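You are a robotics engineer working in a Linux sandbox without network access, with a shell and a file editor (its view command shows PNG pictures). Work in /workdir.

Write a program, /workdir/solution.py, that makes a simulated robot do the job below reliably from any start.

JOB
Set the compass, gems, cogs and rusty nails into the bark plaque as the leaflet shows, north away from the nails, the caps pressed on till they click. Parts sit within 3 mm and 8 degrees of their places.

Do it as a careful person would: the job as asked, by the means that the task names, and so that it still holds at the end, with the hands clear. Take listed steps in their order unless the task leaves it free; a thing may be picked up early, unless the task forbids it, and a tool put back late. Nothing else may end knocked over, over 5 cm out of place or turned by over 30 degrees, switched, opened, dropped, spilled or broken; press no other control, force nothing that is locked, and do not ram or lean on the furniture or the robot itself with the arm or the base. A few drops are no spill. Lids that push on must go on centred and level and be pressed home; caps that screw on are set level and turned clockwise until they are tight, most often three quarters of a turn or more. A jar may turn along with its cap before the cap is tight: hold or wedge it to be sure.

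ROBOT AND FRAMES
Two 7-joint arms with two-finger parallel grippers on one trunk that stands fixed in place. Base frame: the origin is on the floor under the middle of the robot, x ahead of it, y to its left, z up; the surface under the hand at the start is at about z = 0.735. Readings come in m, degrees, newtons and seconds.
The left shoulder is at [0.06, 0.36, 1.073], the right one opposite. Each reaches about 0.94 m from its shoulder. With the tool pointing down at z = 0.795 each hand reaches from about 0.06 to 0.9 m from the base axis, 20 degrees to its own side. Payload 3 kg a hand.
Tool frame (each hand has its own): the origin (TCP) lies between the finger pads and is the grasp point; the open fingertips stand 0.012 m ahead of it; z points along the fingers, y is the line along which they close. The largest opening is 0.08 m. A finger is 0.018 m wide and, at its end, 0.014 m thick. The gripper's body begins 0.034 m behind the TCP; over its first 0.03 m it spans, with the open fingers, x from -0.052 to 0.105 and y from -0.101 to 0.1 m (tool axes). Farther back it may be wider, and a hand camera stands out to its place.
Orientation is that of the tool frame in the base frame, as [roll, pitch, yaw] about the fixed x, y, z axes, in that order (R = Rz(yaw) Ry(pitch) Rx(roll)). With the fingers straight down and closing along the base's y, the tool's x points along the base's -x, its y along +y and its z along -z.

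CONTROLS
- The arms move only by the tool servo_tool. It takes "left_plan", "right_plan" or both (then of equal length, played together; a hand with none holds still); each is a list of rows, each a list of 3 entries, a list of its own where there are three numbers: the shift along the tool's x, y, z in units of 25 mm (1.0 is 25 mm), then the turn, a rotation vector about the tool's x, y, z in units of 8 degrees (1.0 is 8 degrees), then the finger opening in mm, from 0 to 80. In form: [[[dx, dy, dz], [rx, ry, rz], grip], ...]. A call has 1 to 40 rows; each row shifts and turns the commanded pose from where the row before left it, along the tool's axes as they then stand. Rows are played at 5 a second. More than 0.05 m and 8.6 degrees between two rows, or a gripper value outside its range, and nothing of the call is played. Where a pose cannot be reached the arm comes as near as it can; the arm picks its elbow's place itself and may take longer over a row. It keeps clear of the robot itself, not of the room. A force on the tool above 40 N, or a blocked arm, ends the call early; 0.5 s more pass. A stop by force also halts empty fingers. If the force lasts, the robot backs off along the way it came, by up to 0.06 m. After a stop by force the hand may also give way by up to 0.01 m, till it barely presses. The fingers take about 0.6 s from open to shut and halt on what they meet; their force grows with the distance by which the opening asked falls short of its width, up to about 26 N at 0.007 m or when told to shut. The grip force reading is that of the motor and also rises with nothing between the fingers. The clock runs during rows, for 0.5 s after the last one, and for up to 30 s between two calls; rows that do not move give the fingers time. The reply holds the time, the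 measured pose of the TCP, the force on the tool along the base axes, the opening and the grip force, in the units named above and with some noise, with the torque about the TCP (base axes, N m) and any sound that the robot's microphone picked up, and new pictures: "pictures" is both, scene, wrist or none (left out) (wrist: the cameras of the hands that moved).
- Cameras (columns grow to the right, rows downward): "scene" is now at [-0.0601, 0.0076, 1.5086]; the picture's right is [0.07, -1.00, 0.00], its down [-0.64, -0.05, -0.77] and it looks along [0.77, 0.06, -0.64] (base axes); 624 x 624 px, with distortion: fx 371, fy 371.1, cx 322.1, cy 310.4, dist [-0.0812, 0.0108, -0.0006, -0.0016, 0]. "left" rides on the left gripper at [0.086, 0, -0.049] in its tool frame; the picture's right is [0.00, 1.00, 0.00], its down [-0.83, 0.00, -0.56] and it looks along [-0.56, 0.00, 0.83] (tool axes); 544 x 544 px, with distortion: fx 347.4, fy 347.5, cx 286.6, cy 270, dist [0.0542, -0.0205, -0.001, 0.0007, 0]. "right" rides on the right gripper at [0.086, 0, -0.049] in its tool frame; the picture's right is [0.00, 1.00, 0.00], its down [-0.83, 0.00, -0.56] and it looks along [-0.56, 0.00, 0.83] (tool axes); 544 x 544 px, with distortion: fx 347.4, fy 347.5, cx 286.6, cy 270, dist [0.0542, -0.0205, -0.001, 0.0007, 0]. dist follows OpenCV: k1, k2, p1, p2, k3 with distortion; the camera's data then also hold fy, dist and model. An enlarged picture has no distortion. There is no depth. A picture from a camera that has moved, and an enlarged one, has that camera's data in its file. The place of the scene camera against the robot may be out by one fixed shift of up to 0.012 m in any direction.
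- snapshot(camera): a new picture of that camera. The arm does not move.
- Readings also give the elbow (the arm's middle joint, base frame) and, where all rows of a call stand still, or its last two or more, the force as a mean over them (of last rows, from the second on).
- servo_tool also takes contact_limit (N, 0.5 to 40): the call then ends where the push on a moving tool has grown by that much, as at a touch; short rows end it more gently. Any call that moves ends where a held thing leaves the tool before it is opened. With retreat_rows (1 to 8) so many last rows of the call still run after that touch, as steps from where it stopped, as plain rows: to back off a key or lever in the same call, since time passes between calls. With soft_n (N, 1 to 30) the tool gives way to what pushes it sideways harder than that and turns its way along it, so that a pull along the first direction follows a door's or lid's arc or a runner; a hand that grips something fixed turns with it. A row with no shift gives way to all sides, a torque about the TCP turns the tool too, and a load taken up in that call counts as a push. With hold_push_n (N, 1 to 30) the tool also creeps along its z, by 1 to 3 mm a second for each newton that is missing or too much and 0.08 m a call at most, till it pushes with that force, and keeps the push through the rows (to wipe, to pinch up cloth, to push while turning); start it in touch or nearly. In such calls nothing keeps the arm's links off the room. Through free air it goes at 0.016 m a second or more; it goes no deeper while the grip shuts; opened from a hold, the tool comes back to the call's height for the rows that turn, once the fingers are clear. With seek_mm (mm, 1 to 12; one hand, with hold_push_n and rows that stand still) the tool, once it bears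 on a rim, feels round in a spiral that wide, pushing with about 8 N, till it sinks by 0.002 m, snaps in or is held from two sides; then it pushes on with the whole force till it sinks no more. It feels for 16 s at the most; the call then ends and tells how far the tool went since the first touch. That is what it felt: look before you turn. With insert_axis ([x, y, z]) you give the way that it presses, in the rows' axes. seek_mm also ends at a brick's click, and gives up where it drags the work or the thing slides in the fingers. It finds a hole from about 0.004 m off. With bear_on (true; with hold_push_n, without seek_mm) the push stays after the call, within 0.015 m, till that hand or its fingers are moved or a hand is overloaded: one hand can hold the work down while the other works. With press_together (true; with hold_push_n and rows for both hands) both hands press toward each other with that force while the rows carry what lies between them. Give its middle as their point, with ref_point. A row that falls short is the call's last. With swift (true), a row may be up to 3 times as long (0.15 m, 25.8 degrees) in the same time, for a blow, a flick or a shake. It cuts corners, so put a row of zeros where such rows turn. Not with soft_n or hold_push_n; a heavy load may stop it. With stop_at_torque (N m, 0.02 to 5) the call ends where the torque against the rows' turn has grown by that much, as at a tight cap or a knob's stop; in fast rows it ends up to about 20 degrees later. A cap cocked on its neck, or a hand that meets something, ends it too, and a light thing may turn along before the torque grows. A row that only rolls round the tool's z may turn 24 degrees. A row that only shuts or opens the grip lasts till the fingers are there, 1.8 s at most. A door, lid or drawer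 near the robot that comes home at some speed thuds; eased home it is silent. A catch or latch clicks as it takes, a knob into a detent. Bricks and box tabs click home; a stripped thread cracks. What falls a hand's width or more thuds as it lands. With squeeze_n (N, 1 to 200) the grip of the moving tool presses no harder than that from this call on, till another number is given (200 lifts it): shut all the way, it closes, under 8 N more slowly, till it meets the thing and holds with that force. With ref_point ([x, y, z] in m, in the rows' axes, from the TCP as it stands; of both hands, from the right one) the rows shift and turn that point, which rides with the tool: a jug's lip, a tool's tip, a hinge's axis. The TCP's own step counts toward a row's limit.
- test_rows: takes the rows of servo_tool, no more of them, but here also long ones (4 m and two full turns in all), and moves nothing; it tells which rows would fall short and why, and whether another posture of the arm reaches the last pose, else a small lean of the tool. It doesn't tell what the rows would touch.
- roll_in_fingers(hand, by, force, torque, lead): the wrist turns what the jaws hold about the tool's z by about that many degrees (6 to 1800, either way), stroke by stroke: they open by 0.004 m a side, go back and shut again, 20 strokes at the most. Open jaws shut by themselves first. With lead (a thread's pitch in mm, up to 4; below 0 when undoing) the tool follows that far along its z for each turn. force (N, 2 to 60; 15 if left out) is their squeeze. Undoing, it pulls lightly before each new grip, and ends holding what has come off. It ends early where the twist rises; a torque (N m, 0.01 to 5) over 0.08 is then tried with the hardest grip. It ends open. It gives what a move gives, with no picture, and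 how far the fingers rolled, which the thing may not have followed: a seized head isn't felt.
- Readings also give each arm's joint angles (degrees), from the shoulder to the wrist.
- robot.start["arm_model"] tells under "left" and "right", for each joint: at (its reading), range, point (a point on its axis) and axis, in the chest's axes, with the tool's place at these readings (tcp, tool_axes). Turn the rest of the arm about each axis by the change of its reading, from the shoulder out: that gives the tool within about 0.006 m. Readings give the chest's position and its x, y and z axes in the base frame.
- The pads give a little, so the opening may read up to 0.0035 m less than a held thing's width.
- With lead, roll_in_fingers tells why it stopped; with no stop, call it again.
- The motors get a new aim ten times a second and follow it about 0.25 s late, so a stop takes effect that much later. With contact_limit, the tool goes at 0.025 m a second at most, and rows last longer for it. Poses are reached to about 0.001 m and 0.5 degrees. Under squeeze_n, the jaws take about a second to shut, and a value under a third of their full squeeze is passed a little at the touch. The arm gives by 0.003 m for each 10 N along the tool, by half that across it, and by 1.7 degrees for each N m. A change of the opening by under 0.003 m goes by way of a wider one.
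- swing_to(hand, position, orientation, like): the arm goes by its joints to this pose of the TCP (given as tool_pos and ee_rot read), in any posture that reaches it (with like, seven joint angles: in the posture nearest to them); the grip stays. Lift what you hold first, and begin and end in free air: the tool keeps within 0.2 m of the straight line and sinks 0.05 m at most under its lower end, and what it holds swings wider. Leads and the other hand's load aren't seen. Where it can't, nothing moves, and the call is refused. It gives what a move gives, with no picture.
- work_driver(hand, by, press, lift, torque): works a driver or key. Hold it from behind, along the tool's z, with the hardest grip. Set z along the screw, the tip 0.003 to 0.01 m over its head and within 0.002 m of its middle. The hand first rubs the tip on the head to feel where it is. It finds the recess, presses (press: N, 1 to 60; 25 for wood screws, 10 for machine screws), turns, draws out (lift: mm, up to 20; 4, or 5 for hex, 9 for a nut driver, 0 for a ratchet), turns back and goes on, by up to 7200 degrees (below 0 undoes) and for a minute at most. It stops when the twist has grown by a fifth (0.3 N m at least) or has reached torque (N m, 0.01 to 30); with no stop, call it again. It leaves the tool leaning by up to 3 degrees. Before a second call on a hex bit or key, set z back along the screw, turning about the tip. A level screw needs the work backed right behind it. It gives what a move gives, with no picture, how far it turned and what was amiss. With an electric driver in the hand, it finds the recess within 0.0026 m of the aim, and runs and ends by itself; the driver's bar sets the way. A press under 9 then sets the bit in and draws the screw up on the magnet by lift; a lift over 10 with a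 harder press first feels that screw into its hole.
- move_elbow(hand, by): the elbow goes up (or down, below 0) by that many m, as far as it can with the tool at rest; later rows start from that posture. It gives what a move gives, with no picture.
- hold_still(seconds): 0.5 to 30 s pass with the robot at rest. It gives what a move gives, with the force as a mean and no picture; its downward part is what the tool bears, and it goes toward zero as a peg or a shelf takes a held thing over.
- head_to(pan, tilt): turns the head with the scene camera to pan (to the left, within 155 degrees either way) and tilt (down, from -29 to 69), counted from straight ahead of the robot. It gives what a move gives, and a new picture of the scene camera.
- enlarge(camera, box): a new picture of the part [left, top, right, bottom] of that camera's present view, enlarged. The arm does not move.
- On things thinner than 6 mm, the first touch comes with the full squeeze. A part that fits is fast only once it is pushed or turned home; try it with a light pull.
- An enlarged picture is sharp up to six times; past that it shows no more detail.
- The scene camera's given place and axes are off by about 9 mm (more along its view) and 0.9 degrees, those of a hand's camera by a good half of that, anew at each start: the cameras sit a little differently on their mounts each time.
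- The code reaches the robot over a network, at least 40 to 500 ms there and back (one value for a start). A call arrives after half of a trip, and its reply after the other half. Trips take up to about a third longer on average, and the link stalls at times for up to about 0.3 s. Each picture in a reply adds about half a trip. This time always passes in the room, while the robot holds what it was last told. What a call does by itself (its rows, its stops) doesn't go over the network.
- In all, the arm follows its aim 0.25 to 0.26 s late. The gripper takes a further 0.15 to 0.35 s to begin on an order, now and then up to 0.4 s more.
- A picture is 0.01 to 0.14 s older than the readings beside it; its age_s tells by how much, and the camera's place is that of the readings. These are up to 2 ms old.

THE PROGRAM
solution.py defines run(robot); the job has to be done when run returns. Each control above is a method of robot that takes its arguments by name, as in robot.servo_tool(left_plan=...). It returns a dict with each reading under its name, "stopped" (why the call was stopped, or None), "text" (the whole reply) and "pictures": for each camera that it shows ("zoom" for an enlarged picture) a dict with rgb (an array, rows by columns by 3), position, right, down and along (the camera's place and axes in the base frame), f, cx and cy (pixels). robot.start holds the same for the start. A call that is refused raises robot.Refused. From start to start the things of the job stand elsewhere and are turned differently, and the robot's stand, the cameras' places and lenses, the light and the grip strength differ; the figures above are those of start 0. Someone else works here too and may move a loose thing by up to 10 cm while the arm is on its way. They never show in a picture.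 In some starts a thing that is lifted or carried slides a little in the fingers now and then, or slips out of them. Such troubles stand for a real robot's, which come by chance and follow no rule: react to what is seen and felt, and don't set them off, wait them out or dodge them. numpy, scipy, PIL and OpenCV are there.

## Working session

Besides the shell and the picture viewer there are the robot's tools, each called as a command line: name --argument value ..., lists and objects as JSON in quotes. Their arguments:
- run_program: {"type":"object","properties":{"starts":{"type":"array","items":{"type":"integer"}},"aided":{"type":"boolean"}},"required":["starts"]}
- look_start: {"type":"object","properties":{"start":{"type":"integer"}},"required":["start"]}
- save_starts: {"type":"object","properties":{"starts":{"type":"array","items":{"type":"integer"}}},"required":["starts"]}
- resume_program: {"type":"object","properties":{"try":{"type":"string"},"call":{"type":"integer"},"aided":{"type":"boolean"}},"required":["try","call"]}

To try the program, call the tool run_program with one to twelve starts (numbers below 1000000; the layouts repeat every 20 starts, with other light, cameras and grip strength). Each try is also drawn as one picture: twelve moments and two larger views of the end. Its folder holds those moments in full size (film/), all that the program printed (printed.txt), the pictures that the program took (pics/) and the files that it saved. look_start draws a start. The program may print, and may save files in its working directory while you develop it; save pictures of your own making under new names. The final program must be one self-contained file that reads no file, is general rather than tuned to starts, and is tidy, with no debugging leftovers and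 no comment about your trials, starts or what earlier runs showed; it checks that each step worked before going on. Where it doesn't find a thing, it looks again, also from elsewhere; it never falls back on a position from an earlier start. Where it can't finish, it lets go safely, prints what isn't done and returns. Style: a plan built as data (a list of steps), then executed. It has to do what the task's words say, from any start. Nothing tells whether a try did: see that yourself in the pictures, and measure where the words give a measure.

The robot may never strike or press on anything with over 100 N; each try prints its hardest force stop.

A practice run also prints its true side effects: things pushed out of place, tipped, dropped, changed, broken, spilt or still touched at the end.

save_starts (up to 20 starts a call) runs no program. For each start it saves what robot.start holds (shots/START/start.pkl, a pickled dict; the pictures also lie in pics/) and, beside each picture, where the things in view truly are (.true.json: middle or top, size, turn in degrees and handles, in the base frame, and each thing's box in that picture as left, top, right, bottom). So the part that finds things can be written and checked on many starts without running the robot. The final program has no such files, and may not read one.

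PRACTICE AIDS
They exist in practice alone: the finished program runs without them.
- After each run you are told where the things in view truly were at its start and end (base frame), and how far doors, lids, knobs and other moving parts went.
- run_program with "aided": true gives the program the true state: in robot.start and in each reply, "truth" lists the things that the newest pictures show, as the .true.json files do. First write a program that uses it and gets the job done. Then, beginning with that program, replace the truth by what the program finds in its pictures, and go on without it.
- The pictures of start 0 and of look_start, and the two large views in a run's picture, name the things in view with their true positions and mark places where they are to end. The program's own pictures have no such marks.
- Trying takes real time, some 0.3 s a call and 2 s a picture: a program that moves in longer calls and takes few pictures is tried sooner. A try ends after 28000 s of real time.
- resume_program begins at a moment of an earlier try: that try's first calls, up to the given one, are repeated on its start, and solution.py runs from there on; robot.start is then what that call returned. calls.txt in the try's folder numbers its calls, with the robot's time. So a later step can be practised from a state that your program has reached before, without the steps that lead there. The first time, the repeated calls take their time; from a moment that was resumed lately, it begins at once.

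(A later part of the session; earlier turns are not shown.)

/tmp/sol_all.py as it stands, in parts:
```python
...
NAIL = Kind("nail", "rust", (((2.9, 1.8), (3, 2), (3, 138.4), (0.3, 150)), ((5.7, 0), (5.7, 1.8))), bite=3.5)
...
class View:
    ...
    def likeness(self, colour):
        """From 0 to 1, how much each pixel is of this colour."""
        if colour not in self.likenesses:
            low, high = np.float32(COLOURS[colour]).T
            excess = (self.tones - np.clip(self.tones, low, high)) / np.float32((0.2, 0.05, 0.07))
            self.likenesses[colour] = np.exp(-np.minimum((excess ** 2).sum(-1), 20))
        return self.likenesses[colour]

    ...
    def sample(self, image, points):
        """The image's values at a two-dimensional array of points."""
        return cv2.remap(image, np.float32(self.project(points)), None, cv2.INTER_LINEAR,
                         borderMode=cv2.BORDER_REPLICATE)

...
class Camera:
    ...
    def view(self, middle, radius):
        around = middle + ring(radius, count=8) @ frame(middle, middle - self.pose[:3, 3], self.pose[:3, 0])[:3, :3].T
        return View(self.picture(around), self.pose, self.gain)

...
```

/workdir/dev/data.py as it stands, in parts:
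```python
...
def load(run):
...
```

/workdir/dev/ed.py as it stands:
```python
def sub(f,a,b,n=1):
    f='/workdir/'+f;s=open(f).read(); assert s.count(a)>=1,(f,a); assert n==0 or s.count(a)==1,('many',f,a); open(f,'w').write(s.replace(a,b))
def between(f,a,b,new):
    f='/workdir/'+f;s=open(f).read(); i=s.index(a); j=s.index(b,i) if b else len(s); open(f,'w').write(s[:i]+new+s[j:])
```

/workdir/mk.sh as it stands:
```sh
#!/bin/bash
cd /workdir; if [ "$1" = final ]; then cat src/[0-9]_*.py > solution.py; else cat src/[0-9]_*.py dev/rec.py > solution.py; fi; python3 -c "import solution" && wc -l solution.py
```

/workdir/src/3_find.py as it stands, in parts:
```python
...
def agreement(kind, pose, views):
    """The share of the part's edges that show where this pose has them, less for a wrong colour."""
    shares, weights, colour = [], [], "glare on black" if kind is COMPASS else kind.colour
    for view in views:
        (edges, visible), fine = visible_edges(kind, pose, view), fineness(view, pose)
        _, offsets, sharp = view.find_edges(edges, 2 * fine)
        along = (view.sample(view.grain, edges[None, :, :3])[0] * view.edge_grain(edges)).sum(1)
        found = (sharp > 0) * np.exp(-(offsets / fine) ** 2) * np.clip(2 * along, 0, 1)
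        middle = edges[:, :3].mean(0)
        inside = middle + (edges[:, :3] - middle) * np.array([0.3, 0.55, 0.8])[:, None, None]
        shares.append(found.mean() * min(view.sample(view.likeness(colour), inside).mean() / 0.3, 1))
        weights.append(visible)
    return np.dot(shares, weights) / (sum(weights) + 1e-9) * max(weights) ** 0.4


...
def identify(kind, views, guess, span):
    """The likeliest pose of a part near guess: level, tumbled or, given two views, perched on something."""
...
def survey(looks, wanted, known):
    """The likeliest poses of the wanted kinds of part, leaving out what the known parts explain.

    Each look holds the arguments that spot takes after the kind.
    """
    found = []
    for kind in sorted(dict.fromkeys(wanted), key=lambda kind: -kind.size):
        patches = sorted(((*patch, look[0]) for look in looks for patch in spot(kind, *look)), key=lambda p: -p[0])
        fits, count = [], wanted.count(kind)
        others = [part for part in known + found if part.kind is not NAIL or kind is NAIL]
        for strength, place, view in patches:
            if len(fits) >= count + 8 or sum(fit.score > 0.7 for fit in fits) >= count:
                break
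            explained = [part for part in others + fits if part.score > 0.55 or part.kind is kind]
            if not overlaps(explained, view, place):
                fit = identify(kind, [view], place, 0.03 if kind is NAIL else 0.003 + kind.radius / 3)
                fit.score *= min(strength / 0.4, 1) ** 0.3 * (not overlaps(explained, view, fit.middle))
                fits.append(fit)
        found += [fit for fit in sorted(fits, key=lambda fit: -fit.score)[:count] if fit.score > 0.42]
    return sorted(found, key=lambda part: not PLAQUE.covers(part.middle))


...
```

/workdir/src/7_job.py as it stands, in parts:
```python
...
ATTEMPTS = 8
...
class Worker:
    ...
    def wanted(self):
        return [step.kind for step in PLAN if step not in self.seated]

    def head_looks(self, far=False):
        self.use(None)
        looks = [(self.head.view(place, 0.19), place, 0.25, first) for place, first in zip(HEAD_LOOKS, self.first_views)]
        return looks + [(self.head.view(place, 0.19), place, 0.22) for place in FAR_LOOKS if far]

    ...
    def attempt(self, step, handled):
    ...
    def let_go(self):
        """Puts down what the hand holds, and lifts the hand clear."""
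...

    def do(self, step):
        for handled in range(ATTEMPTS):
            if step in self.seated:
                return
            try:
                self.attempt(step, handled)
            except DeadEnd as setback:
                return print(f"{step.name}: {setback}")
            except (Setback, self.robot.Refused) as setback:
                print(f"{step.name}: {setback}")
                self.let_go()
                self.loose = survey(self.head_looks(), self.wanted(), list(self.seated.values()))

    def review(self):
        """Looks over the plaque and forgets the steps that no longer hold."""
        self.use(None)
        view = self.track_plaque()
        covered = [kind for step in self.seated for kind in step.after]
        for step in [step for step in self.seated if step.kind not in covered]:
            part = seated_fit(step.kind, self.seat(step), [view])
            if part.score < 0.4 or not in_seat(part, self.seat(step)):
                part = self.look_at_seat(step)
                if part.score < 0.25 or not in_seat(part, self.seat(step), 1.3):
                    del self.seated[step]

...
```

View /workdir/z.png

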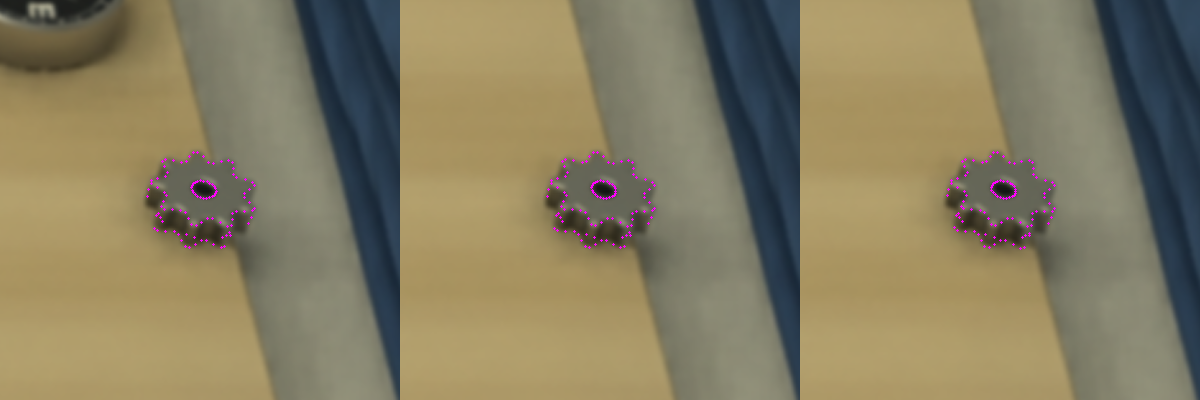

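```bash
cd /workdir/dev && python3 - <<'E'
from ed import *
f='src/3_find.py'
sub(f,'''        fits, count = [], wanted.count(kind)
''','''        fits, count = [], wanted.count(kind)
        span = 0.03 if kind is NAIL else 0.0135 if kind.rims else 0.006
''')
sub(f,"identify(kind, [view], place, 0.03 if kind is NAIL else 0.003 + kind.radius / 3)","identify(kind, [view], place, span)")
sub(f,'''        shares.append(found.mean() * min(view.sample(view.likeness(colour), inside).mean() / 0.3, 1))
''','''        hue = view.sample(view.likeness(colour), inside).mean() / 0.3
        shares.append(found.mean() * np.clip(hue, 0.7 if kind.teeth else 0, 1))
''')
f='src/7_job.py'
between(f,'    def do(self, step):','    def review(','''    def do(self, step):
        upset = False
        for handled in range(ATTEMPTS):
            if step in self.seated:
                break
            try:
                if upset:
                    self.let_go()
                    self.loose = survey(self.head_looks(), self.wanted(), list(self.seated.values()))
                self.attempt(step, handled)
                upset = False
            except (Setback, self.robot.Refused) as setback:
                print(f"{step.name}: {setback}")
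                upset = True
                if isinstance(setback, DeadEnd):
                    break
        if upset:
            self.let_go()

''')
E
cd .. && ./mk.sh
```

```text
1863 solution.py
```

run_program --starts '[37,32,23,28,30,31]' --aided true

```text
start 37: the program ran to its end; ended at 923 s after 503 calls; force stops 1, the hardest at 40 N; side effects: none; picture: runs/021_start37/film.png
truly, at the start (base frame, m): brass bezel middle [0.542, -0.072, 0.741], turned -126.0 degrees; large compass middle [0.806, -0.09, 0.761], turned 118.0 degrees; teal resin gem middle [0.868, -0.201, 0.762], turned 19.0 degrees; orange resin gem middle [0.515, 0.01, 0.746], turned 104.0 degrees; large brass cog middle [0.774, -0.29, 0.757], turned 94.0 degrees; medium copper cog middle [0.675, -0.246, 0.757], turned 90.0 degrees; small steel cog middle [0.611, -0.243, 0.757], turned 73.0 degrees; long rusty nail middle [0.702, 0.225, 0.768], turned -90.0 degrees; long rusty nail middle [0.75, 0.225, 0.768], turned -90.0 degrees; long rusty nail middle [0.798, 0.225, 0.768], turned -90.0 degrees; black dome cap middle [0.828, 0.235, 0.76], turned 114.0 degrees; black dome cap middle [0.616, 0.329, 0.76], turned -17.0 degrees; black dome cap middle [0.689, 0.333, 0.76], turned -37.0 degrees; bark plaque middle [0.722, 0.025, 0.772], turned -90.0 degrees; plaque work board middle [0.727, 0.025, 0.751], turned -90.0 degrees; blue work t-shirt middle [0.729, 0.552, 0.785], its own corners (two of the hem, then the upper outer ends) [[0.686, 0.453, 0.741], [0.704, 0.485, 0.74], [0.769, 0.455, 0.769], [0.754, 0.455, 0.743]], the middle of its top edge [0.75, 0.61, 0.818], 12% lying open
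truly, at the end (base frame, m): brass bezel middle [0.793, 0.014, 0.776], turned 126.0 degrees; large compass middle [0.793, 0.014, 0.784], turned -88.0 degrees; teal resin gem middle [0.78, 0.062, 0.779], turned 35.0 degrees; orange resin gem middle [0.749, -0.015, 0.779], turned 163.0 degrees; large brass cog middle [0.729, 0.054, 0.779], turned -90.0 degrees; medium copper cog middle [0.72, 0.015, 0.779], turned -90.0 degrees; small steel cog middle [0.704, -0.013, 0.779], turned 70.0 degrees; long rusty nail middle [0.65, 0.022, 0.775], turned -90.0 degrees; long rusty nail middle [0.63, 0.027, 0.775], turned 90.0 degrees; long rusty nail middle [0.671, 0.028, 0.775], turned 90.0 degrees; black dome cap middle [0.704, -0.013, 0.79], turned 60.0 degrees; black dome cap middle [0.72, 0.014, 0.79], turned -35.0 degrees; black dome cap middle [0.729, 0.054, 0.79], turned -56.0 degrees; blue work t-shirt middle [0.729, 0.552, 0.785], its own corners (two of the hem, then the upper outer ends) [[0.686, 0.453, 0.741], [0.704, 0.485, 0.74], [0.769, 0.455, 0.769], [0.754, 0.455, 0.743]], the middle of its top edge [0.75, 0.61, 0.818], 12% lying open; washing basket middle [0.735, 0.555, 0.777], turned -180.0 degrees; folded blue t-shirt middle [0.764, -0.524, 0.764], turned -89.0 degrees
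nail into the north groove: the nail slipped out of the fingers
nail into the north groove: the left arm stopped in row 16 (left hand): the held thing left the tool; the commanded pose is now the measured one
The plaque is complete.

start 32: the program ran to its end; ended at 689 s after 479 calls; force stops 0; side effects: none; picture: runs/021_start32/film.png
truly, at the start (base frame, m): brass bezel middle [0.713, -0.115, 0.759], turned 104.0 degrees; large compass middle [0.679, -0.264, 0.761], turned 47.0 degrees; teal resin gem middle [0.769, -0.23, 0.762], turned -165.0 degrees; orange resin gem middle [0.693, -0.204, 0.762], turned 125.0 degrees; large brass cog middle [0.637, -0.079, 0.757], turned 110.0 degrees; medium copper cog middle [0.519, -0.219, 0.757], turned -102.0 degrees; small steel cog middle [0.443, -0.083, 0.739], turned -89.0 degrees; long rusty nail middle [0.602, 0.225, 0.768], turned -90.0 degrees; long rusty nail middle [0.65, 0.225, 0.768], turned -90.0 degrees; long rusty nail middle [0.698, 0.225, 0.768], turned -90.0 degrees; black dome cap middle [0.447, -0.138, 0.742], turned 103.0 degrees; black dome cap middle [0.495, 0.123, 0.76], turned 0.0 degrees; black dome cap middle [0.464, 0.164, 0.743], turned 90.0 degrees; bark plaque middle [0.622, 0.025, 0.772], turned -90.0 degrees; plaque work board middle [0.627, 0.025, 0.751], turned -90.0 degrees; plaque leaflet middle [0.902, 0.02, 0.868], turned -93.0 degrees
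truly, at the end (base frame, m): brass bezel middle [0.694, 0.012, 0.776], turned 104.0 degrees; large compass middle [0.694, 0.012, 0.784], turned -90.0 degrees; teal resin gem middle [0.68, 0.061, 0.779], turned -166.0 degrees; orange resin gem middle [0.65, -0.017, 0.779], turned 126.0 degrees; large brass cog middle [0.63, 0.053, 0.779], turned -90.0 degrees; medium copper cog middle [0.621, 0.013, 0.779], turned -90.0 degrees; small steel cog middle [0.605, -0.015, 0.779], turned -170.0 degrees; long rusty nail middle [0.572, 0.027, 0.775], turned 90.0 degrees; long rusty nail middle [0.551, 0.022, 0.775], turned -90.0 degrees; long rusty nail middle [0.53, 0.027, 0.775], turned 90.0 degrees; black dome cap middle [0.621, 0.013, 0.79], turned 105.0 degrees; black dome cap middle [0.63, 0.052, 0.79], turned 0.0 degrees; black dome cap middle [0.605, -0.014, 0.79], turned 58.0 degrees; blue work t-shirt middle [0.629, 0.551, 0.785], its own corners (two of the hem, then the upper outer ends) [[0.586, 0.453, 0.741], [0.605, 0.485, 0.74], [0.669, 0.455, 0.769], [0.654, 0.455, 0.743]], the middle of its top edge [0.651, 0.61, 0.818], 12% lying open; washing basket middle [0.635, 0.555, 0.777], turned 180.0 degrees; folded blue t-shirt middle [0.664, -0.524, 0.764], turned -89.0 degrees
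The plaque is complete.

start 23: the program ran to its end; ended at 818 s after 481 calls; force stops 0; side effects: none; picture: runs/021_start23/film.png
truly, at the start (base frame, m): brass bezel middle [0.518, -0.3, 0.755], turned 148.0 degrees; large compass middle [0.728, -0.39, 0.761], turned -38.0 degrees; teal resin gem middle [0.588, -0.315, 0.762], turned -139.0 degrees; orange resin gem middle [0.486, -0.202, 0.744], turned 21.0 degrees; large brass cog middle [0.613, -0.21, 0.757], turned -56.0 degrees; medium copper cog middle [0.68, -0.191, 0.757], turned -52.0 degrees; small steel cog middle [0.742, -0.18, 0.757], turned -114.0 degrees; long rusty nail middle [0.652, 0.125, 0.768], turned -90.0 degrees; long rusty nail middle [0.7, 0.125, 0.768], turned -90.0 degrees; long rusty nail middle [0.748, 0.125, 0.768], turned -90.0 degrees; black dome cap middle [0.78, 0.038, 0.76], turned -124.0 degrees; black dome cap middle [0.819, 0.083, 0.76], turned 45.0 degrees; black dome cap middle [0.565, 0.218, 0.76], turned -144.0 degrees; bark plaque middle [0.672, -0.075, 0.772], turned -90.0 degrees; plaque work board middle [0.677, -0.075, 0.751], turned -90.0 degrees
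truly, at the end (base frame, m): brass bezel middle [0.743, -0.088, 0.776], turned -170.0 degrees; large compass middle [0.742, -0.088, 0.784], turned -91.0 degrees; teal resin gem middle [0.73, -0.039, 0.779], turned -138.0 degrees; orange resin gem middle [0.699, -0.118, 0.779], turned 22.0 degrees; large brass cog middle [0.679, -0.048, 0.779], turned -90.0 degrees; medium copper cog middle [0.671, -0.087, 0.779], turned -90.0 degrees; small steel cog middle [0.654, -0.115, 0.779], turned -170.0 degrees; long rusty nail middle [0.622, -0.073, 0.775], turned 90.0 degrees; long rusty nail middle [0.58, -0.073, 0.775], turned 90.0 degrees; long rusty nail middle [0.6, -0.08, 0.775], turned -90.0 degrees; black dome cap middle [0.654, -0.115, 0.79], turned -160.0 degrees; black dome cap middle [0.67, -0.088, 0.79], turned -8.0 degrees; black dome cap middle [0.679, -0.048, 0.79], turned -144.0 degrees; blue work t-shirt middle [0.679, 0.451, 0.785], its own corners (two of the hem, then the upper outer ends) [[0.636, 0.353, 0.741], [0.655, 0.385, 0.74], [0.719, 0.355, 0.769], [0.704, 0.355, 0.743]], the middle of its top edge [0.701, 0.51, 0.818], 12% lying open; washing basket middle [0.685, 0.455, 0.777], turned 180.0 degrees; folded blue t-shirt middle [0.714, -0.624, 0.764], turned -89.0 degrees
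orange gem into its pocket: the orange gem is no longer where it was
bezel into its pocket: the right arm stopped in row 4 (right hand): the held thing left the tool; the commanded pose is now the measured one
bezel into its pocket: the right arm stopped in row 4 (right hand): the held thing left the tool; the commanded pose is now the measured one
small cog onto its pin: the small cog slipped out of the fingers
The plaque is complete.

start 28: the program ran to its end; ended at 579 s after 395 calls; force stops 0; side effects: none; picture: runs/021_start28/film.png
truly, at the start (base frame, m): brass bezel middle [0.542, -0.275, 0.759], turned 38.0 degrees; large compass middle [0.722, -0.238, 0.761], turned -158.0 degrees; teal resin gem middle [0.759, 0.018, 0.762], turned 13.0 degrees; orange resin gem middle [0.433, 0.092, 0.744], turned 129.0 degrees; large brass cog middle [0.684, -0.083, 0.757], turned -136.0 degrees; medium copper cog middle [0.443, -0.019, 0.739], turned 51.0 degrees; small steel cog middle [0.479, -0.18, 0.757], turned 49.0 degrees; long rusty nail middle [0.602, 0.225, 0.768], turned -90.0 degrees; long rusty nail middle [0.65, 0.225, 0.768], turned -90.0 degrees; long rusty nail middle [0.698, 0.225, 0.768], turned -90.0 degrees; black dome cap middle [0.526, 0.124, 0.76], turned 14.0 degrees; black dome cap middle [0.558, -0.068, 0.76], turned 69.0 degrees; black dome cap middle [0.672, 0.123, 0.76], turned 143.0 degrees; blue work t-shirt middle [0.629, 0.552, 0.785], its own corners (two of the hem, then the upper outer ends) [[0.586, 0.453, 0.741], [0.604, 0.485, 0.74], [0.669, 0.455, 0.769], [0.654, 0.455, 0.743]], the middle of its top edge [0.65, 0.61, 0.818], 12% lying open; bark plaque middle [0.622, 0.025, 0.772], turned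 -90.0 degrees; washing basket middle [0.635, 0.555, 0.777], turned -180.0 degrees
truly, at the end (base frame, m): brass bezel middle [0.693, 0.013, 0.776], turned 37.0 degrees; large compass middle [0.693, 0.014, 0.784], turned -90.0 degrees; teal resin gem middle [0.68, 0.062, 0.779], turned 12.0 degrees; orange resin gem middle [0.649, -0.016, 0.779], turned 129.0 degrees; large brass cog middle [0.63, 0.054, 0.779], turned -90.0 degrees; medium copper cog middle [0.62, 0.015, 0.779], turned -91.0 degrees; small steel cog middle [0.604, -0.012, 0.779], turned 30.0 degrees; long rusty nail middle [0.571, 0.03, 0.775], turned 90.0 degrees; long rusty nail middle [0.55, 0.023, 0.775], turned -91.0 degrees; long rusty nail middle [0.529, 0.03, 0.775], turned 90.0 degrees; black dome cap middle [0.629, 0.054, 0.79], turned 14.0 degrees; black dome cap middle [0.604, -0.013, 0.79], turned 69.0 degrees; black dome cap middle [0.62, 0.014, 0.79], turned 142.0 degrees; blue work t-shirt middle [0.629, 0.552, 0.785], its own corners (two of the hem, then the upper outer ends) [[0.586, 0.453, 0.741], [0.604, 0.485, 0.74], [0.669, 0.455, 0.769], [0.654, 0.455, 0.743]], the middle of its top edge [0.65, 0.61, 0.818], 12% lying open; washing basket middle [0.635, 0.555, 0.777], turned -180.0 degrees; folded blue t-shirt middle [0.664, -0.524, 0.764], turned -89.0 degrees
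The plaque is complete.

start 30: the program ran to its end; ended at 776 s after 449 calls; force stops 1, the hardest at 40 N; side effects: none; picture: runs/021_start30/film.png
truly, at the start (base frame, m): brass bezel middle [0.748, 0.118, 0.759], turned -179.0 degrees; large compass middle [0.735, -0.231, 0.761], turned -90.0 degrees; teal resin gem middle [0.465, -0.212, 0.744], turned 126.0 degrees; orange resin gem middle [0.559, -0.173, 0.762], turned 174.0 degrees; large brass cog middle [0.618, -0.365, 0.757], turned 34.0 degrees; medium copper cog middle [0.458, -0.072, 0.739], turned 45.0 degrees; small steel cog middle [0.676, -0.192, 0.757], turned -61.0 degrees; long rusty nail middle [0.602, 0.175, 0.768], turned -90.0 degrees; long rusty nail middle [0.65, 0.175, 0.768], turned -90.0 degrees; long rusty nail middle [0.698, 0.175, 0.768], turned -90.0 degrees; black dome cap middle [0.71, 0.056, 0.76], turned -32.0 degrees; black dome cap middle [0.566, 0.107, 0.76], turned -94.0 degrees; black dome cap middle [0.609, 0.29, 0.76], turned 70.0 degrees; bark plaque middle [0.622, -0.025, 0.772], turned -90.0 degrees; plaque work board middle [0.627, -0.025, 0.751], turned -90.0 degrees; blue work t-shirt middle [0.629, 0.502, 0.785], its own corners (two of the hem, then the upper outer ends) [[0.586, 0.403, 0.741], [0.604, 0.435, 0.74], [0.669, 0.405, 0.769], [0.654, 0.405, 0.743]], the middle of its top edge [0.65, 0.56, 0.818], 12% lying open
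truly, at the end (base frame, m): brass bezel middle [0.694, -0.036, 0.776], turned -161.0 degrees; large compass middle [0.694, -0.037, 0.784], turned -89.0 degrees; teal resin gem middle [0.679, 0.013, 0.779], turned 127.0 degrees; orange resin gem middle [0.651, -0.065, 0.779], turned 175.0 degrees; large brass cog middle [0.629, 0.004, 0.779], turned -89.0 degrees; medium copper cog middle [0.62, -0.036, 0.779], turned -89.0 degrees; small steel cog middle [0.605, -0.063, 0.779], turned -84.0 degrees; long rusty nail middle [0.572, -0.023, 0.775], turned 91.0 degrees; long rusty nail middle [0.53, -0.023, 0.775], turned 91.0 degrees; long rusty nail middle [0.55, -0.028, 0.775], turned -89.0 degrees; black dome cap middle [0.605, -0.064, 0.79], turned -31.0 degrees; black dome cap middle [0.621, -0.036, 0.79], turned -93.0 degrees; black dome cap middle [0.629, 0.003, 0.79], turned 71.0 degrees; blue work t-shirt middle [0.629, 0.502, 0.785], its own corners (two of the hem, then the upper outer ends) [[0.586, 0.403, 0.741], [0.604, 0.435, 0.74], [0.669, 0.405, 0.769], [0.654, 0.405, 0.743]], the middle of its top edge [0.65, 0.56, 0.818], 12% lying open; washing basket middle [0.635, 0.505, 0.777], turned -180.0 degrees; folded blue t-shirt middle [0.664, -0.574, 0.764], turned -89.0 degrees
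medium cog onto its pin: the fingers met something on the way to the medium cog
medium cog onto its pin: the medium cog is no longer where it was
The plaque is complete.

start 31: the program ran to its end; ended at 713 s after 398 calls; force stops 0; side effects: none; picture: runs/021_start31/film.png
truly, at the start (base frame, m): brass bezel middle [0.676, -0.195, 0.759], turned -22.0 degrees; large compass middle [0.625, -0.095, 0.761], turned -159.0 degrees; teal resin gem middle [0.692, -0.009, 0.762], turned -145.0 degrees; orange resin gem middle [0.448, 0.196, 0.744], turned 65.0 degrees; large brass cog middle [0.444, -0.092, 0.739], turned -4.0 degrees; medium copper cog middle [0.759, -0.024, 0.757], turned -174.0 degrees; small steel cog middle [0.58, -0.225, 0.757], turned 93.0 degrees; long rusty nail middle [0.602, 0.325, 0.768], turned -90.0 degrees; long rusty nail middle [0.65, 0.325, 0.768], turned -90.0 degrees; long rusty nail middle [0.698, 0.325, 0.768], turned -90.0 degrees; black dome cap middle [0.736, 0.392, 0.76], turned 74.0 degrees; black dome cap middle [0.743, 0.275, 0.76], turned 167.0 degrees; black dome cap middle [0.432, 0.344, 0.742], turned -61.0 degrees; bark plaque middle [0.622, 0.125, 0.772], turned -90.0 degrees; plaque work board middle [0.627, 0.125, 0.751], turned -90.0 degrees; plaque leaflet middle [0.902, 0.11, 0.868], turned -87.0 degrees
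truly, at the end (base frame, m): brass bezel middle [0.695, 0.113, 0.776], turned -22.0 degrees; large compass middle [0.695, 0.113, 0.784], turned -90.0 degrees; teal resin gem middle [0.681, 0.162, 0.779], turned -145.0 degrees; orange resin gem middle [0.651, 0.084, 0.779], turned 65.0 degrees; large brass cog middle [0.63, 0.154, 0.779], turned -90.0 degrees; medium copper cog middle [0.621, 0.113, 0.779], turned -90.0 degrees; small steel cog middle [0.605, 0.087, 0.779], turned 70.0 degrees; long rusty nail middle [0.552, 0.122, 0.775], turned -90.0 degrees; long rusty nail middle [0.572, 0.129, 0.775], turned 90.0 degrees; long rusty nail middle [0.53, 0.128, 0.775], turned 90.0 degrees; black dome cap middle [0.605, 0.087, 0.79], turned 92.0 degrees; black dome cap middle [0.63, 0.153, 0.79], turned 166.0 degrees; black dome cap middle [0.621, 0.114, 0.79], turned -60.0 degrees; blue work t-shirt middle [0.629, 0.651, 0.785], its own corners (two of the hem, then the upper outer ends) [[0.586, 0.553, 0.741], [0.605, 0.585, 0.74], [0.669, 0.555, 0.769], [0.654, 0.555, 0.743]], the middle of its top edge [0.651, 0.71, 0.818], 12% lying open; folded blue t-shirt middle [0.664, -0.424, 0.764], turned -89.0 degrees; washing basket middle [0.635, 0.655, 0.777], turned 180.0 degrees
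The plaque is complete.
```

```bash
cd /workdir/dev && python3 anom.py '021_*' | cut -c1-170
```

```text
== 021_start23 END t 817.8 cpu 112.447206099 zooms 128
  teal gem into its pocket #0 t=51.8 call=27
      SEEK the right tool went since the first touch: [-0.0004, -0.0018, 0.0001] stopped in row 6 (right hand): it sank and bears again, or is held from two sides; the co
  orange gem into its pocket #0 t=108.5 call=57
     ! attempt the orange gem is no longer where it was
  orange gem into its pocket #1 t=130.4 call=74
     < held_fit orange gem [-174.7 -69.1 15.5] T0 yaw-0 s0.43 | err [ 0.3 -0.1 0.5] T0 yaw22.0 moved [-0. -0. -0.1] 0.1deg [0.1s z30]
  bezel into its pocket #0 t=188.2 call=102
     ! attempt the right arm stopped in row 4 (right hand): the held thing left the tool; the commanded pose is now the measured one
  bezel into its pocket #1 t=230.9 call=125
      id brass bezel [-158.5 -226.4 -23.9] T27 yaw-40 s0.92 | err [ 1.5 -0.4 -1.9] T28 yaw153.0 [0.8s z40]
     ! attempt the right arm stopped in row 4 (right hand): the held thing left the tool; the commanded pose is now the measured one
  bezel into its pocket #2 t=283.4 call=147
  small cog onto its pin #0 t=463.6 call=259
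     ! attempt the small cog slipped out of the fingers
  small cog onto its pin #1 t=494.6 call=281
  nail into the north groove #0 t=700.6 call=416
     < held_fit nail [-49.9 2.1 32.1] T0 yaw90 s0.49 | err [0.1 0.1 0.1] T1 yaw90.0 moved [ 0.1 -0.1 0. ] 0.0deg [0.1s z117]
== 021_start28 END t 578.9 cpu 49.105943737 zooms 105
== 021_start30 END t 775.4 cpu 102.113713193 zooms 118
  bezel into its pocket #0 t=146.7 call=83
      SEEK the left tool went since the first touch: [-0.002, 0.0017, -0.0002]
  medium cog onto its pin #0 t=298.8 call=171
     ! attempt the fingers met something on the way to the medium cog
  medium cog onto its pin #1 t=338.5 call=192
     ! attempt the medium cog is no longer where it was
  medium cog onto its pin #2 t=379.3 call=210
  small cog onto its pin #0 t=456.0 call=241
      SEEK the right tool went since the first touch: [-0.0002, -0.0001, -0.0152] stopped in row 6 (right hand): it sank and bears again, or is held from two sides; the c
      . 499.0 r se 3 {} [0.6037, -0.0626, 0.7875] [179.9, 0.5, -118.2] w 0.0363 F [0.5, 0.8, -0.4] stopped in row 1 (right hand): the force on the tool passed its limit a
     < seated_fit small cog [-17.1 -38.3 4.2] T0 yaw-84 s0.85 | err [-0.1 -0.3 0.2] T0 yaw-84.0 off [ 1.1 -0.1 0.2] ok=False [0.1s z74]
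== 021_start31 END t 712.1 cpu 41.512112719 zooms 105
  nail into the north groove #0 t=597.2 call=335
      id nail [ 27.4 200.8 -4.1] T0 yaw-90 s0.89 | err [-0.6 0.8 2.9] T0 yaw-90.0 [0.4s z88]
== 021_start32 END t 689.0 cpu 100.575946876 zooms 119
  teal gem into its pocket #0 t=44.2 call=27
      SEEK the right tool went since the first touch: [-0.0007, -0.0027, -0.0043] stopped in row 6 (right hand): it sank and bears again, or is held from two sides; the c
  large cog onto its pin #0 t=201.6 call=141
     < held_fit large cog [ 8.4 26.9 39. ] T0 yaw-90 s0.89 | err [ 0.4 -0.1 0. ] T0 yaw-90.0 moved [0. 0. 2.6] 0.2deg [0.2s z47]
  medium cog onto its pin #0 t=238.7 call=169
      SEEK the right tool went since the first touch: [-0.0004, -0.0001, -0.015] stopped in row 6 (right hand): it sank and bears again, or is held from two sides; the co
  cap onto the pin of the medium cog #0 t=346.4 call=253
     < held_fit cap [-175.7 -163. 10.8] T0 yaw0 s0.47 | err [ 0.3 -0. -0.2] T2 yaw105.0 moved [ 0. -0.2 1.1] 0.0deg [0.1s z72]
  cap onto the pin of the small cog #0 t=379.4 call=279
      id cap [-154.9 137.2 -33.5] T0 yaw-0 s0.71 | err [ 3.1 -1.8 -1.5] T115 yaw90.0 [0.5s z75]
      id cap [-156.4 137.8 -33.5] T170 yaw137 s0.77 | err [ 1.6 -1.2 -1.5] T115 yaw90.0 [0.5s z76]
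     < choose left [-157.8 138.4 -24.7 -180. 0. 0. ] style (0.0, 0.0, 0.0) open 26 direct=False [12.5s z77]
     < held_fit cap [-156.7 139.2 14.2] T113 yaw153 s0.85 | err [ 0.3 -0.8 0.2] T111 yaw93.0 moved [-0. -0.6 -2.2] 0.6deg [0.1s z79]
  cap onto the pin of the small cog #1 t=432.4 call=306
     < choose left [-106.8 121.4 -7.2 -54. 0. 0. ] style (0.0, 0.0, 0.0) open 27 direct=False [12.5s z82]
     < held_fit cap [-107.2 121.6 32.7] T91 yaw-121 s0.57 | err [-0.2 0.6 0.7] T95 yaw176.0 moved [ 0. -0.4 -2.4] 0.7deg [0.1s z84]
  cap onto the pin of the small cog #2 t=477.9 call=333
     < choose left [-111.9 116.2 -6.4 -120. 46. -0. ] style (-45.0, 1.2, 3.0) open 23 direct=False [16.6s z87]
  cap onto the pin of the small cog #3 t=532.6 call=360
  nail into the middle groove #0 t=564.8 call=386
      id nail [ 26.3 200.5 -4.1] T0 yaw-90 s0.76 | err [-1.7 0.5 2.9] T0 yaw-90.0 [0.5s z96]
== 021_start37 END t 923.0 cpu 138.007503243 zooms 128
  teal gem into its pocket #0 t=48.7 call=26
     < seated_fit teal gem [60.5 35.5 4. ] T0 yaw-90 s0.68 | err [ 1.5 -0.5 0. ] T0 yaw35.0 off [ 2.5 -1.5 0.1] ok=False [0.1s z20]
  orange gem into its pocket #0 t=107.4 call=56
     < choose right [-204.4 -14.9 -20. 12.9 36.8 -0. ] style (-52.5, 0.0, 3.0) open 30 direct=False [46.7s z24]
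  orange gem into its pocket #1 t=199.2 call=85
  bezel into its pocket #0 t=238.0 call=113
      . 275.7 r se 3 {} [0.7913, 0.0086, 0.7894] [179.9, 15.9, -126.4] w 0.0589 F [-0.4, 0.4, 0.5] stopped in row 1 (right hand): the force on the tool passed its limit a
  compass into the bezel #0 t=287.4 call=142
     < choose right [ 82.9 -115.3 -2.2 28.6 -7.5 0. ] style (-7.5, 0.0, 0.0) open 53 direct=False [5.9s z42]
  compass into the bezel #1 t=338.4 call=166
  small cog onto its pin #0 t=504.6 call=255
      SEEK the right tool went since the first touch: [-0.0019, 0.0006, 0.0001] stopped in row 6 (right hand): it sank and bears again, or is held from two sides; the com
  nail into the north groove #0 t=719.0 call=392
     ! attempt the nail slipped out of the fingers
  nail into the north groove #1 t=754.6 call=414
     < held_fit nail [ 30. 200.6 37.7] T0 yaw-90 s0.46 | err [ 1. -0.4 -0.3] T84 yaw-90.0 moved [ 0.1 0.2 -0.1] 0.4deg [0.1s z107]
     ! attempt the left arm stopped in row 16 (left hand): the held thing left the tool; the commanded pose is now the measured one
  nail into the north groove #2 t=803.3 call=440
     < held_fit nail [-49.6 3.1 34. ] T0 yaw90 s0.48 | err [ 0.4 1.1 -0. ] T1 yaw90.0 moved [ 0.2 0. -0. ] 0.0deg [0.1s z117]
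  nail into the south groove #0 t=856.9 call=468
      id nail [ -8.1 115.8 -18.8] T0 yaw-164 s0.72 | err [ 5.9 -6.2 -8.8] T94 yaw-158.0 [0.8s z119]
     < held_fit nail [-14. 120.3 35.1] T8 yaw-158 s0.45 | err [-0. 0.3 1.1] T94 yaw-158.0 moved [0.2 0.1 0.1] 0.5deg [0.1s z122]
```

```bash
cd /workdir/dev && cat seg.sh; bash seg.sh 021_start30 'small cog onto its pin #0' 42 14| cut -c1-260; echo; bash seg.sh 021_start37 'bezel into its pocket #0' 32 | cut -c1-260; grep -h "passed its limit" ../runs/021_*/trace.txt | cut -c150-
```

```text
#!/bin/bash
# seg.sh run 'pattern' nlines [skip]
grep -A$3 -m1 -F "$2" /workdir/runs/$1/trace.txt | tail -n +${4:-1} | sed -E 's/ q \[[^]]*\]//; s/ +/ /g; s/contact_limit/cl/; s/\(right hand\)|\(left hand\)//; s/the force on the tool changed by as much as was asked.*/TOUCH/; s/.insert_axis.: \[[^]]*\]//' | cut -c1-190
 . 483.9 r se 4 {} [0.676, -0.1921, 0.8116] [179.8, -0.7, -88.8] w 0.0232 F [0.8, -0.1, 0.4]
< held_fit small cog [ 53.7 -167.6 27.7] T1 yaw20 s0.79 | err [-0.3 -0.6 0.7] T0 yaw-60.0 moved [ 0. 0.1 -0.2] 0.4deg [0.2s z71]
< plaque_drift [-1.5 0.4] 0.51 [0.0s z72]
 . 487.6 r se 9 {} [0.6022, -0.063, 0.8231] [179.7, 0.6, -117.8] w 0.0232 F [-0.4, -0.1, -0.1]
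> insert [-18.1 -38.4 13.8 62.1 -0.6 0.4]
< held_fit small cog [-20. -38.1 39.3] T1 yaw-9 s0.81 | err [ 0. -0.1 0.3] T1 yaw-89.0 moved [-0. 0. -0.1] 0.5deg [0.2s z73]
 . 489.7 r se 4 {'cl': 4} [0.6046, -0.0631, 0.8119] [179.5, 0.1, -117.8] w 0.0232 F [0.0, 0.4, -0.9]
 . 491.4 r se 4 {'cl': 4} [0.6047, -0.0629, 0.8076] [179.5, 0.1, -117.8] w 0.0232 F [-0.8, -0.4, -0.6]
 . 492.9 r se 12 {'cl': 4} [0.6044, -0.0627, 0.8034] [179.5, 0.1, -117.8] w 0.0232 F [0.0, 0.0, -0.3] stopped in row 4 : TOUCH
 . 496.6 r se 6 {'hold_push_n': 5, 'seek_mm': 3.5, } [0.6042, -0.0626, 0.788] [179.8, 0.5, -118.1] w 0.0231 F [0.0, 0.3, 0.2] the right tool went since the first touch: [-0.0002, -0.0001, -0
 . 497.7 r se 2 {'cl': 4.0} [0.6043, -0.0625, 0.788] [179.8, 0.6, -118.1] w 0.0231 F [-1.1, 0.0, 2.4]
< insert [-17.8 -37.9 13.2 61.8 -0.6 0.2] [0.2s z73]
 . 499.0 r se 3 {} [0.6037, -0.0626, 0.7875] [179.9, 0.5, -118.2] w 0.0363 F [0.5, 0.8, -0.4] stopped in row 1 : the force on the tool passed its limit at 40 N (the readings are from after t
 . 501.0 r se 6 {'cl': 8} [0.6046, -0.0625, 0.8036] [179.9, 0.5, -118.2] w 0.0303 F [0.8, -0.7, 0.1]
 . 502.5 r se 4 {} [0.604, -0.0625, 0.8396] [179.9, 0.5, -118.2] w 0.0303 F [0.9, -0.1, 1.2]
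 . 504.9 r se 3 {} [0.6054, -0.0654, 0.8553] [179.8, -0.1, -119.8] w 0.0797 F [0.0, -0.5, -0.9]
< seated_fit small cog [-17.1 -38.3 4.2] T0 yaw-84 s0.85 | err [-0.1 -0.3 0.2] T0 yaw-84.0 off [ 1.1 -0.1 0.2] ok=False [0.1s z74]
< plaque_drift [-1.1 0.1] 0.62 [0.0s z75]
 . 509.4 r se 13 {} [0.602, -0.063, 0.8546] [180.0, 0.4, 159.7] w 0.0797 F [0.0, 0.1, 0.9]
< seated_fit small cog [-17.2 -38.4 4.3] T0 yaw-84 s0.84 | err [-0.2 -0.4 0.3] T0 yaw-84.0 off [0.5 0.1 0.3] ok=True [0.1s z76]
> attempt ======== cap onto the pin of the large cog #0 t=509.4 call=277
 . 513.3 r se 12 {} [0.4221, -0.5016, 1.0303] [179.7, 0.1, -159.7] w 0.0797 F [0.2, 0.8, 0.3]
 . 516.3 l se 10 {} [0.602, 0.2949, 0.8336] [179.9, 0.1, 159.8] w 0.0796 F [0.0, -0.3, -0.6]
 id cap [-14.1 314.8 -15.8] T0 yaw0 s0.77 | err [-0.1 -0.2 -0.8] T0 yaw70.0 [0.1s z77]
 . 520.5 l se 13 {} [0.6086, 0.2992, 0.8356] [179.9, -0.1, 80.0] w 0.0796 F [0.4, 0.7, -0.8]
 id cap [-14.3 314.9 -15.5] T0 yaw-0 s0.78 | err [-0.3 -0.1 -0.5] T0 yaw70.0 [0.5s z78]
< choose left [-14.3 314.9 -7.9 -54. 0. 0. ] style (0.0, 0.0, 0.0) open 23 direct=True [0.2s z78]
 . 524.5 l se 10 {} [0.608, 0.2899, 0.8109] [-179.8, 0.1, 125.8] w 0.023 F [0.7, 0.1, -1.5]
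 . 527.1 l se 7 {'cl': 5} [0.6074, 0.2895, 0.7861] [-179.8, 0.1, 126.3] w 0.023 F [-0.3, 0.5, 0.3]
 . 529.4 l se 8 {'cl': 5} [0.6082, 0.2905, 0.7673] [179.8, 0.1, 125.9] w 0.023 F [0.2, -0.5, 0.0]

> attempt ======== bezel into its pocket #0 t=238.0 call=113
 . 241.2 r se 8 {} [0.5376, -0.0851, 0.8232] [179.9, -0.1, -100.1] w 0.0801 F [-0.1, 0.4, -0.3]
 id brass bezel [-179.8 -96.9 -34.5] T0 yaw0 s0.87 | err [ 0.2 0.1 -0.5] T0 yaw-126.0 [0.1s z34]
 . 245.8 r se 15 {} [0.5548, -0.077, 0.8227] [179.9, 0.1, -20.0] w 0.0801 F [0.5, -0.5, 0.1]
 id brass bezel [-180. -96.9 -34.2] T0 yaw-0 s0.79 | err [-0. 0.1 -0.2] T0 yaw-126.0 [1.5s z35]
< choose right [-176.6 -98. -20.9 162. -15. -0. ] style (-15.0, 2.5, 0.0) open 62 direct=True [1.9s z35]
 . 252.3 r se 8 {} [0.557, -0.0745, 0.7981] [180.0, 14.8, -17.6] w 0.062 F [-0.7, 0.8, 0.0]
 . 254.9 r se 7 {'cl': 5} [0.5482, -0.0751, 0.7708] [180.0, 14.8, -18.1] w 0.062 F [0.7, 0.1, 0.7]
 . 257.1 r se 7 {'cl': 5} [0.5464, -0.0725, 0.7548] [180.0, 14.8, -18.1] w 0.062 F [-0.7, -0.5, 0.4]
 . 259.1 r se 3 {} [0.5466, -0.0724, 0.7546] [179.9, 15.1, -18.1] w 0.0518 F [-0.4, -0.1, -0.6]
 . 261.3 r se 7 {'cl': 10} [0.546, -0.0728, 0.7742] [179.9, 15.1, -18.1] w 0.0518 F [0.6, -0.3, -1.0]
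 . 262.9 r se 4 {} [0.5456, -0.0729, 0.7991] [179.9, 15.1, -18.1] w 0.0518 F [0.1, 0.9, -0.4]
< held_fit brass bezel [-180.8 -96.4 10.9] T1 yaw0 s0.86 | err [ 0.2 -0.4 -0.1] T0 yaw-126.0 moved [-0.2 -0.2 -0.6] 0.6deg [0.1s z37]
< plaque_drift [ 0.4 -0.4] -0.16 [0.0s z38]
 . 268.7 r se 19 {} [0.7917, 0.0094, 0.8168] [179.8, 15.9, -125.9] w 0.0518 F [-0.1, -1.2, -1.1]
> insert [ 69.3 -16.3 15.5 53.6 -15.7 0. ]
< held_fit brass bezel [ 72.7 -12.1 28.7] T0 yaw-108 s0.84 | err [-0.3 -0.1 -0.3] T1 yaw126.0 moved [ 0. -0. 0.] 0.1deg [0.1s z39]
 . 271.0 r se 5 {'cl': 4} [0.7909, 0.0096, 0.8021] [179.8, 15.9, -126.4] w 0.0518 F [-0.3, -0.1, -0.6]
 . 272.5 r se 4 {'cl': 4} [0.7914, 0.009, 0.7976] [-179.5, 15.8, -126.2] w 0.0518 F [0.3, 0.3, 0.0]
 . 274.5 r se 6 {'cl': 4} [0.7914, 0.0087, 0.7895] [179.8, 15.9, -126.4] w 0.0518 F [0.5, 1.0, 1.6]
< insert [ 69.4 -16.6 14.5 53.6 -15.9 0.2] [0.1s z39]
 . 275.7 r se 3 {} [0.7913, 0.0086, 0.7894] [179.9, 15.9, -126.4] w 0.0589 F [-0.4, 0.4, 0.5] stopped in row 1 : the force on the tool passed its limit at 40 N (the readings are from after t
 . 277.7 r se 6 {'cl': 8} [0.7907, 0.0085, 0.806] [179.9, 15.9, -126.4] w 0.0589 F [0.2, -0.1, -0.6]
 . 279.3 r se 4 {} [0.791, 0.0086, 0.8407] [179.9, 15.9, -126.4] w 0.0589 F [0.0, -0.9, 0.0]
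 . 283.1 r se 15 {} [0.4218, -0.5004, 1.0305] [-180.0, 0.2, -160.1] w 0.0589 F [1.3, 0.2, 0.2]
 . 287.4 l se 16 {} [0.7587, 0.0322, 0.9097] [179.8, -0.1, 160.1] w 0.08 F [0.2, 0.1, -0.7]
< seated_fit brass bezel [ 71.8 -12.8 1.2] T0 yaw-90 s0.75 | err [-0.2 0.2 0.2] T0 yaw126.0 off [-0.5 -0.1 -0.2] ok=True [0.1s z40]
> attempt ======== compass into the bezel #0 t=287.4 call=142
 . 292.2 l se 14 {} [0.4216, 0.5004, 1.0309] [179.8, 0.3, 159.9] w 0.08 F [-1.2, 0.1, -0.1]
 . 296.4 r se 15 {} [0.7913, -0.0957, 0.8389] [179.9, -0.2, -160.1] w 0.0798 F [-0.2, -0.8, -0.4]
 id compass [ 85. -114.5 -14.6] T1 yaw118 s0.86 | err [ 1. 0.5 -0.6] T0 yaw118.0 [0.1s z41]
 . 300.4 r se 12 {} [0.8006, -0.1208, 0.8335] [179.8, 11.8, -99.9] w 0.0798 F [0.9, -0.5, -0.1]
 id compass [ 84.3 -114.6 -13.9] T1 yaw119 s0.73 | err [0.3 0.4 0.1] T0 yaw118.0 [1.2s z42]
ht hand): the force on the tool passed its limit at 40 N (the readings are from after the stop); the commanded pose is now the measured one
ght hand): the force on the tool passed its limit at 40 N (the readings are from after the stop); the commanded pose is now the measured one
```

```bash
cd /workdir && grep -h -B1 "passed its limit" runs/*/trace.txt | sed -E 's/ q \[[^]]*\]//; s/\(the readings.*//' | cut -c1-250; grep -il "limit at" runs/*/* 2>/dev/null | head -20; ls runs/021_start30 runs/021_start30/film; grep -n "" runs/021_start30/calls.txt | sed -n 262,270p | cut -c1-400
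```

```text
< insert [   6.8   27.7   13.2 -108.    -0.5    0.1] [0.1s z54]
   . 307.8 l se 2 {} [0.6286, 0.104, 0.7874] [-180.0, 0.4, 72.0] w 0.0533 F [1.0, 0.8, -0.8] stopped in row 1 (left hand): the force on the tool passed its limit at 40 N 
--
< insert [ 73.  -12.4  13.4  53.4  -0.8  -0.2] [0.1s z37]
   . 209.7 r se 2 {} [0.7448, -0.087, 0.7876] [179.9, 0.6, -126.4] w 0.0655 F [0.4, 0.3, 0.0] stopped in row 2 (right hand): the force on the tool passed its limit at 40 N 
--
   . 678.8 l se 10 {'contact_limit': 3} [0.5739, 0.0274, 0.7874] [-180.0, 0.0, 89.9] w 0.0119 F [0.7, -0.5, 0.9] stopped in row 7 (left hand): the force on the tool changed by as much as was asked; the commanded pose now lies on the row's line, as fa
   . 680.4 l se 3 {} [0.5736, 0.0272, 0.79] [-180.0, 0.0, 89.9] w 0.0001 F [-0.6, 1.5, 3.4] stopped in row 3 (left hand): the force on the tool passed its limit at 40 N 
--
   . 158.1 r se 7 {'contact_limit': 5} [0.6056, -0.1472, 0.7708] [-179.9, 0.1, -108.1] w 0.0623 F [0.3, 0.0, -0.3]
   . 159.2 r se 3 {} [0.6055, -0.1473, 0.7712] [180.0, 0.0, -108.1] w 0.0519 F [0.8, -0.5, -1.5] stopped in row 1 (right hand): the force on the tool passed its limit at 40 N 
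--
< insert [-17.8 -37.9  13.2  61.8  -0.6   0.2] [0.2s z73]
   . 499.0 r se 3 {} [0.6037, -0.0626, 0.7875] [179.9, 0.5, -118.2] w 0.0363 F [0.5, 0.8, -0.4] stopped in row 1 (right hand): the force on the tool passed its limit at 40 N 
--
< insert [ 69.4 -16.6  14.5  53.6 -15.9   0.2] [0.1s z39]
   . 275.7 r se 3 {} [0.7913, 0.0086, 0.7894] [179.9, 15.9, -126.4] w 0.0589 F [-0.4, 0.4, 0.5] stopped in row 1 (right hand): the force on the tool passed its limit at 40 N 
runs/012_start1/trace.txt
runs/012_start7/trace.txt
runs/013_start0/log.pkl
runs/013_start0/trace.txt
runs/020_start36/log.pkl
runs/020_start36/trace.txt
runs/021_start30/log.pkl
runs/021_start30/trace.txt
runs/021_start37/log.pkl
runs/021_start37/trace.txt
runs/021_start30:
calls.txt
film
film.png
log.pkl
pics
printed.txt
solution.py
trace.txt

runs/021_start30/film:
00_0s.png
01_33s.png
02_76s.png
03_109s.png
04_141s.png
05_177s.png
06_242s.png
07_302s.png
08_393s.png
09_520s.png
10_642s.png
11_776s.png
262:262 487.9 s enlarge
263:263 489.7 s servo_tool
264:264 491.4 s servo_tool
265:265 492.9 s servo_tool
266:266 496.6 s servo_tool
267:267 497.7 s servo_tool
268:268 499.0 s servo_tool
269:269 501.0 s servo_tool
270:270 502.5 s servo_tool
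```

```bash
cd /workdir && cat dev/exp.py dev/e_probe.py; python3 - <<'E'
import pickle,numpy as np
np.set_printoptions(suppress=True,precision=4)
L=pickle.load(open('runs/021_start30/log.pkl','rb'))
for i,c in enumerate(L['calls']):
    if c[3] and 'passed' in c[3]:
        for d in L['calls'][i-1:i+1]: print(d[:4],d[4][:3,3],d[5][:3,3])
E
cat > solution.py <<'E'
def run(robot):
    def show(r): print({k:r[k] for k in ('time_s','right_tool_pos','right_ft_force','right_gripper_width','right_grip_force','stopped')})
    show(robot.start)
    show(robot.servo_tool(right_plan=[[[0,0,-0.7/25],[0,0,0],30.1]]+[[[0,0,0],[0,0,0],30.1]]*2))
    r=robot.servo_tool(right_plan=[[[0,0,0],[0,0,0],30.1]]*2);show(r);print(r['text'])
E
```

```text
"""exp.py run script: builds solution.py = program + recorder + restored calibration + script(w)"""
import sys,glob,pickle,numpy as np
L=pickle.load(open(f'/workdir/runs/{sys.argv[1]}/log.pkl','rb'))
cal={v['cam']:{k:np.array(v[k]).tolist() for k in ('plaque','mount','gain','carrier')} for v in L['views']}
import os
fs=sorted(glob.glob(f'/workdir/runs/{sys.argv[1]}/pics/*zoom.png'),key=lambda f:int(os.path.basename(f).split('_')[0]))
first=[(open(fs[v['i']],'rb').read().hex(),v['f'],v['cx'],v['cy']) for v in L['views'][2:6]] if '_FIRST' in open(sys.argv[2]).read() else []
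src=''.join(open(f).read() for f in sorted(glob.glob('/workdir/src/[0-9]_*.py')))
src+=f'''
_CAL={cal}
_FIRST={first}
{open(sys.argv[2]).read()}
def run(robot):
    robot.start.setdefault('pictures',{{}});robot.start['arm_model']={pickle.load(open('/workdir/shots/0/start.pkl','rb'))['arm_model']}
    robot.start.setdefault('chest position',[0,0,1.073])
    w=Worker(robot)
    for c in (w.head,*(a.camera for a in w.arms)):
        c.plaque,c.mount,c.gain=(np.array(_CAL[c.name][k]) for k in ('plaque','mount','gain'))
    w.head.carrier=np.array(_CAL['scene']['carrier'])
    for a in w.arms: a.rest_joints=np.array([-5,-26,-15,151,-8,54,-35.])
    w.bare_plaque=w.plaque_view()
    script(w)
'''+open('/workdir/dev/rec.py').read()
open('/workdir/solution.py','w').write(src)
def script(w):
    w.fixtures.append(find_leaflet(w.head.view(HEAD_LOOKS[1],.19)))
    for st in PLAN[:9]: w.seated[st]=Part(st.kind,st.seat,1)
    w.arm=w.arms[0] if w.arms[0].at[2,3]<.2 else w.arms[1]
    a=w.use(w.arms[1]);room=w.room();a.opening=.021
    print((w.fixtures[-1].pose@shift(-.05,0,-.15))[:3,3]*1000)
    for x,y,yaw,lean in ((.178,.11,180,10),(.178,.11,180,20),(.178,.11,180,26),(.178,.04,180,30),(.178,.04,180,36),(.172,.04,180,30),(.168,.045,180,22)):
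        t=tool_pose((x,y,-.037),yaw,lean)@shift(0,0,-.012)
        a.travel(t@shift(0,0,-.06) if lean>15 else raised(t,.1),room)
        s=a.creep(t,3,.003)
        pts,_=hand_points(21);gp=room.gaps(apply(a.at,pts));i=gp.argmin()
        print(x,y,yaw,lean,s,'tip',apply(a.at,(0,0,.012))*1000,'gap',round(gp[i]*1000,1),pts[i]*1000,apply(a.at,pts[i])*1000)
        a.move(shift(-.01,0,.05)@a.aim,stride=.01)
('right', 2, {'contact_limit': 4.0}, None) [-0.0178 -0.0379  0.0132] [-0.0178 -0.0379  0.0132]
('right', 3, {}, 'stopped in row 1 (right hand): the force on the tool passed its limit at 40 N (the readings are from after the stop); the commanded pose is now the measured one') [-0.0184 -0.038   0.0127] [-0.0184 -0.038   0.0127]
```

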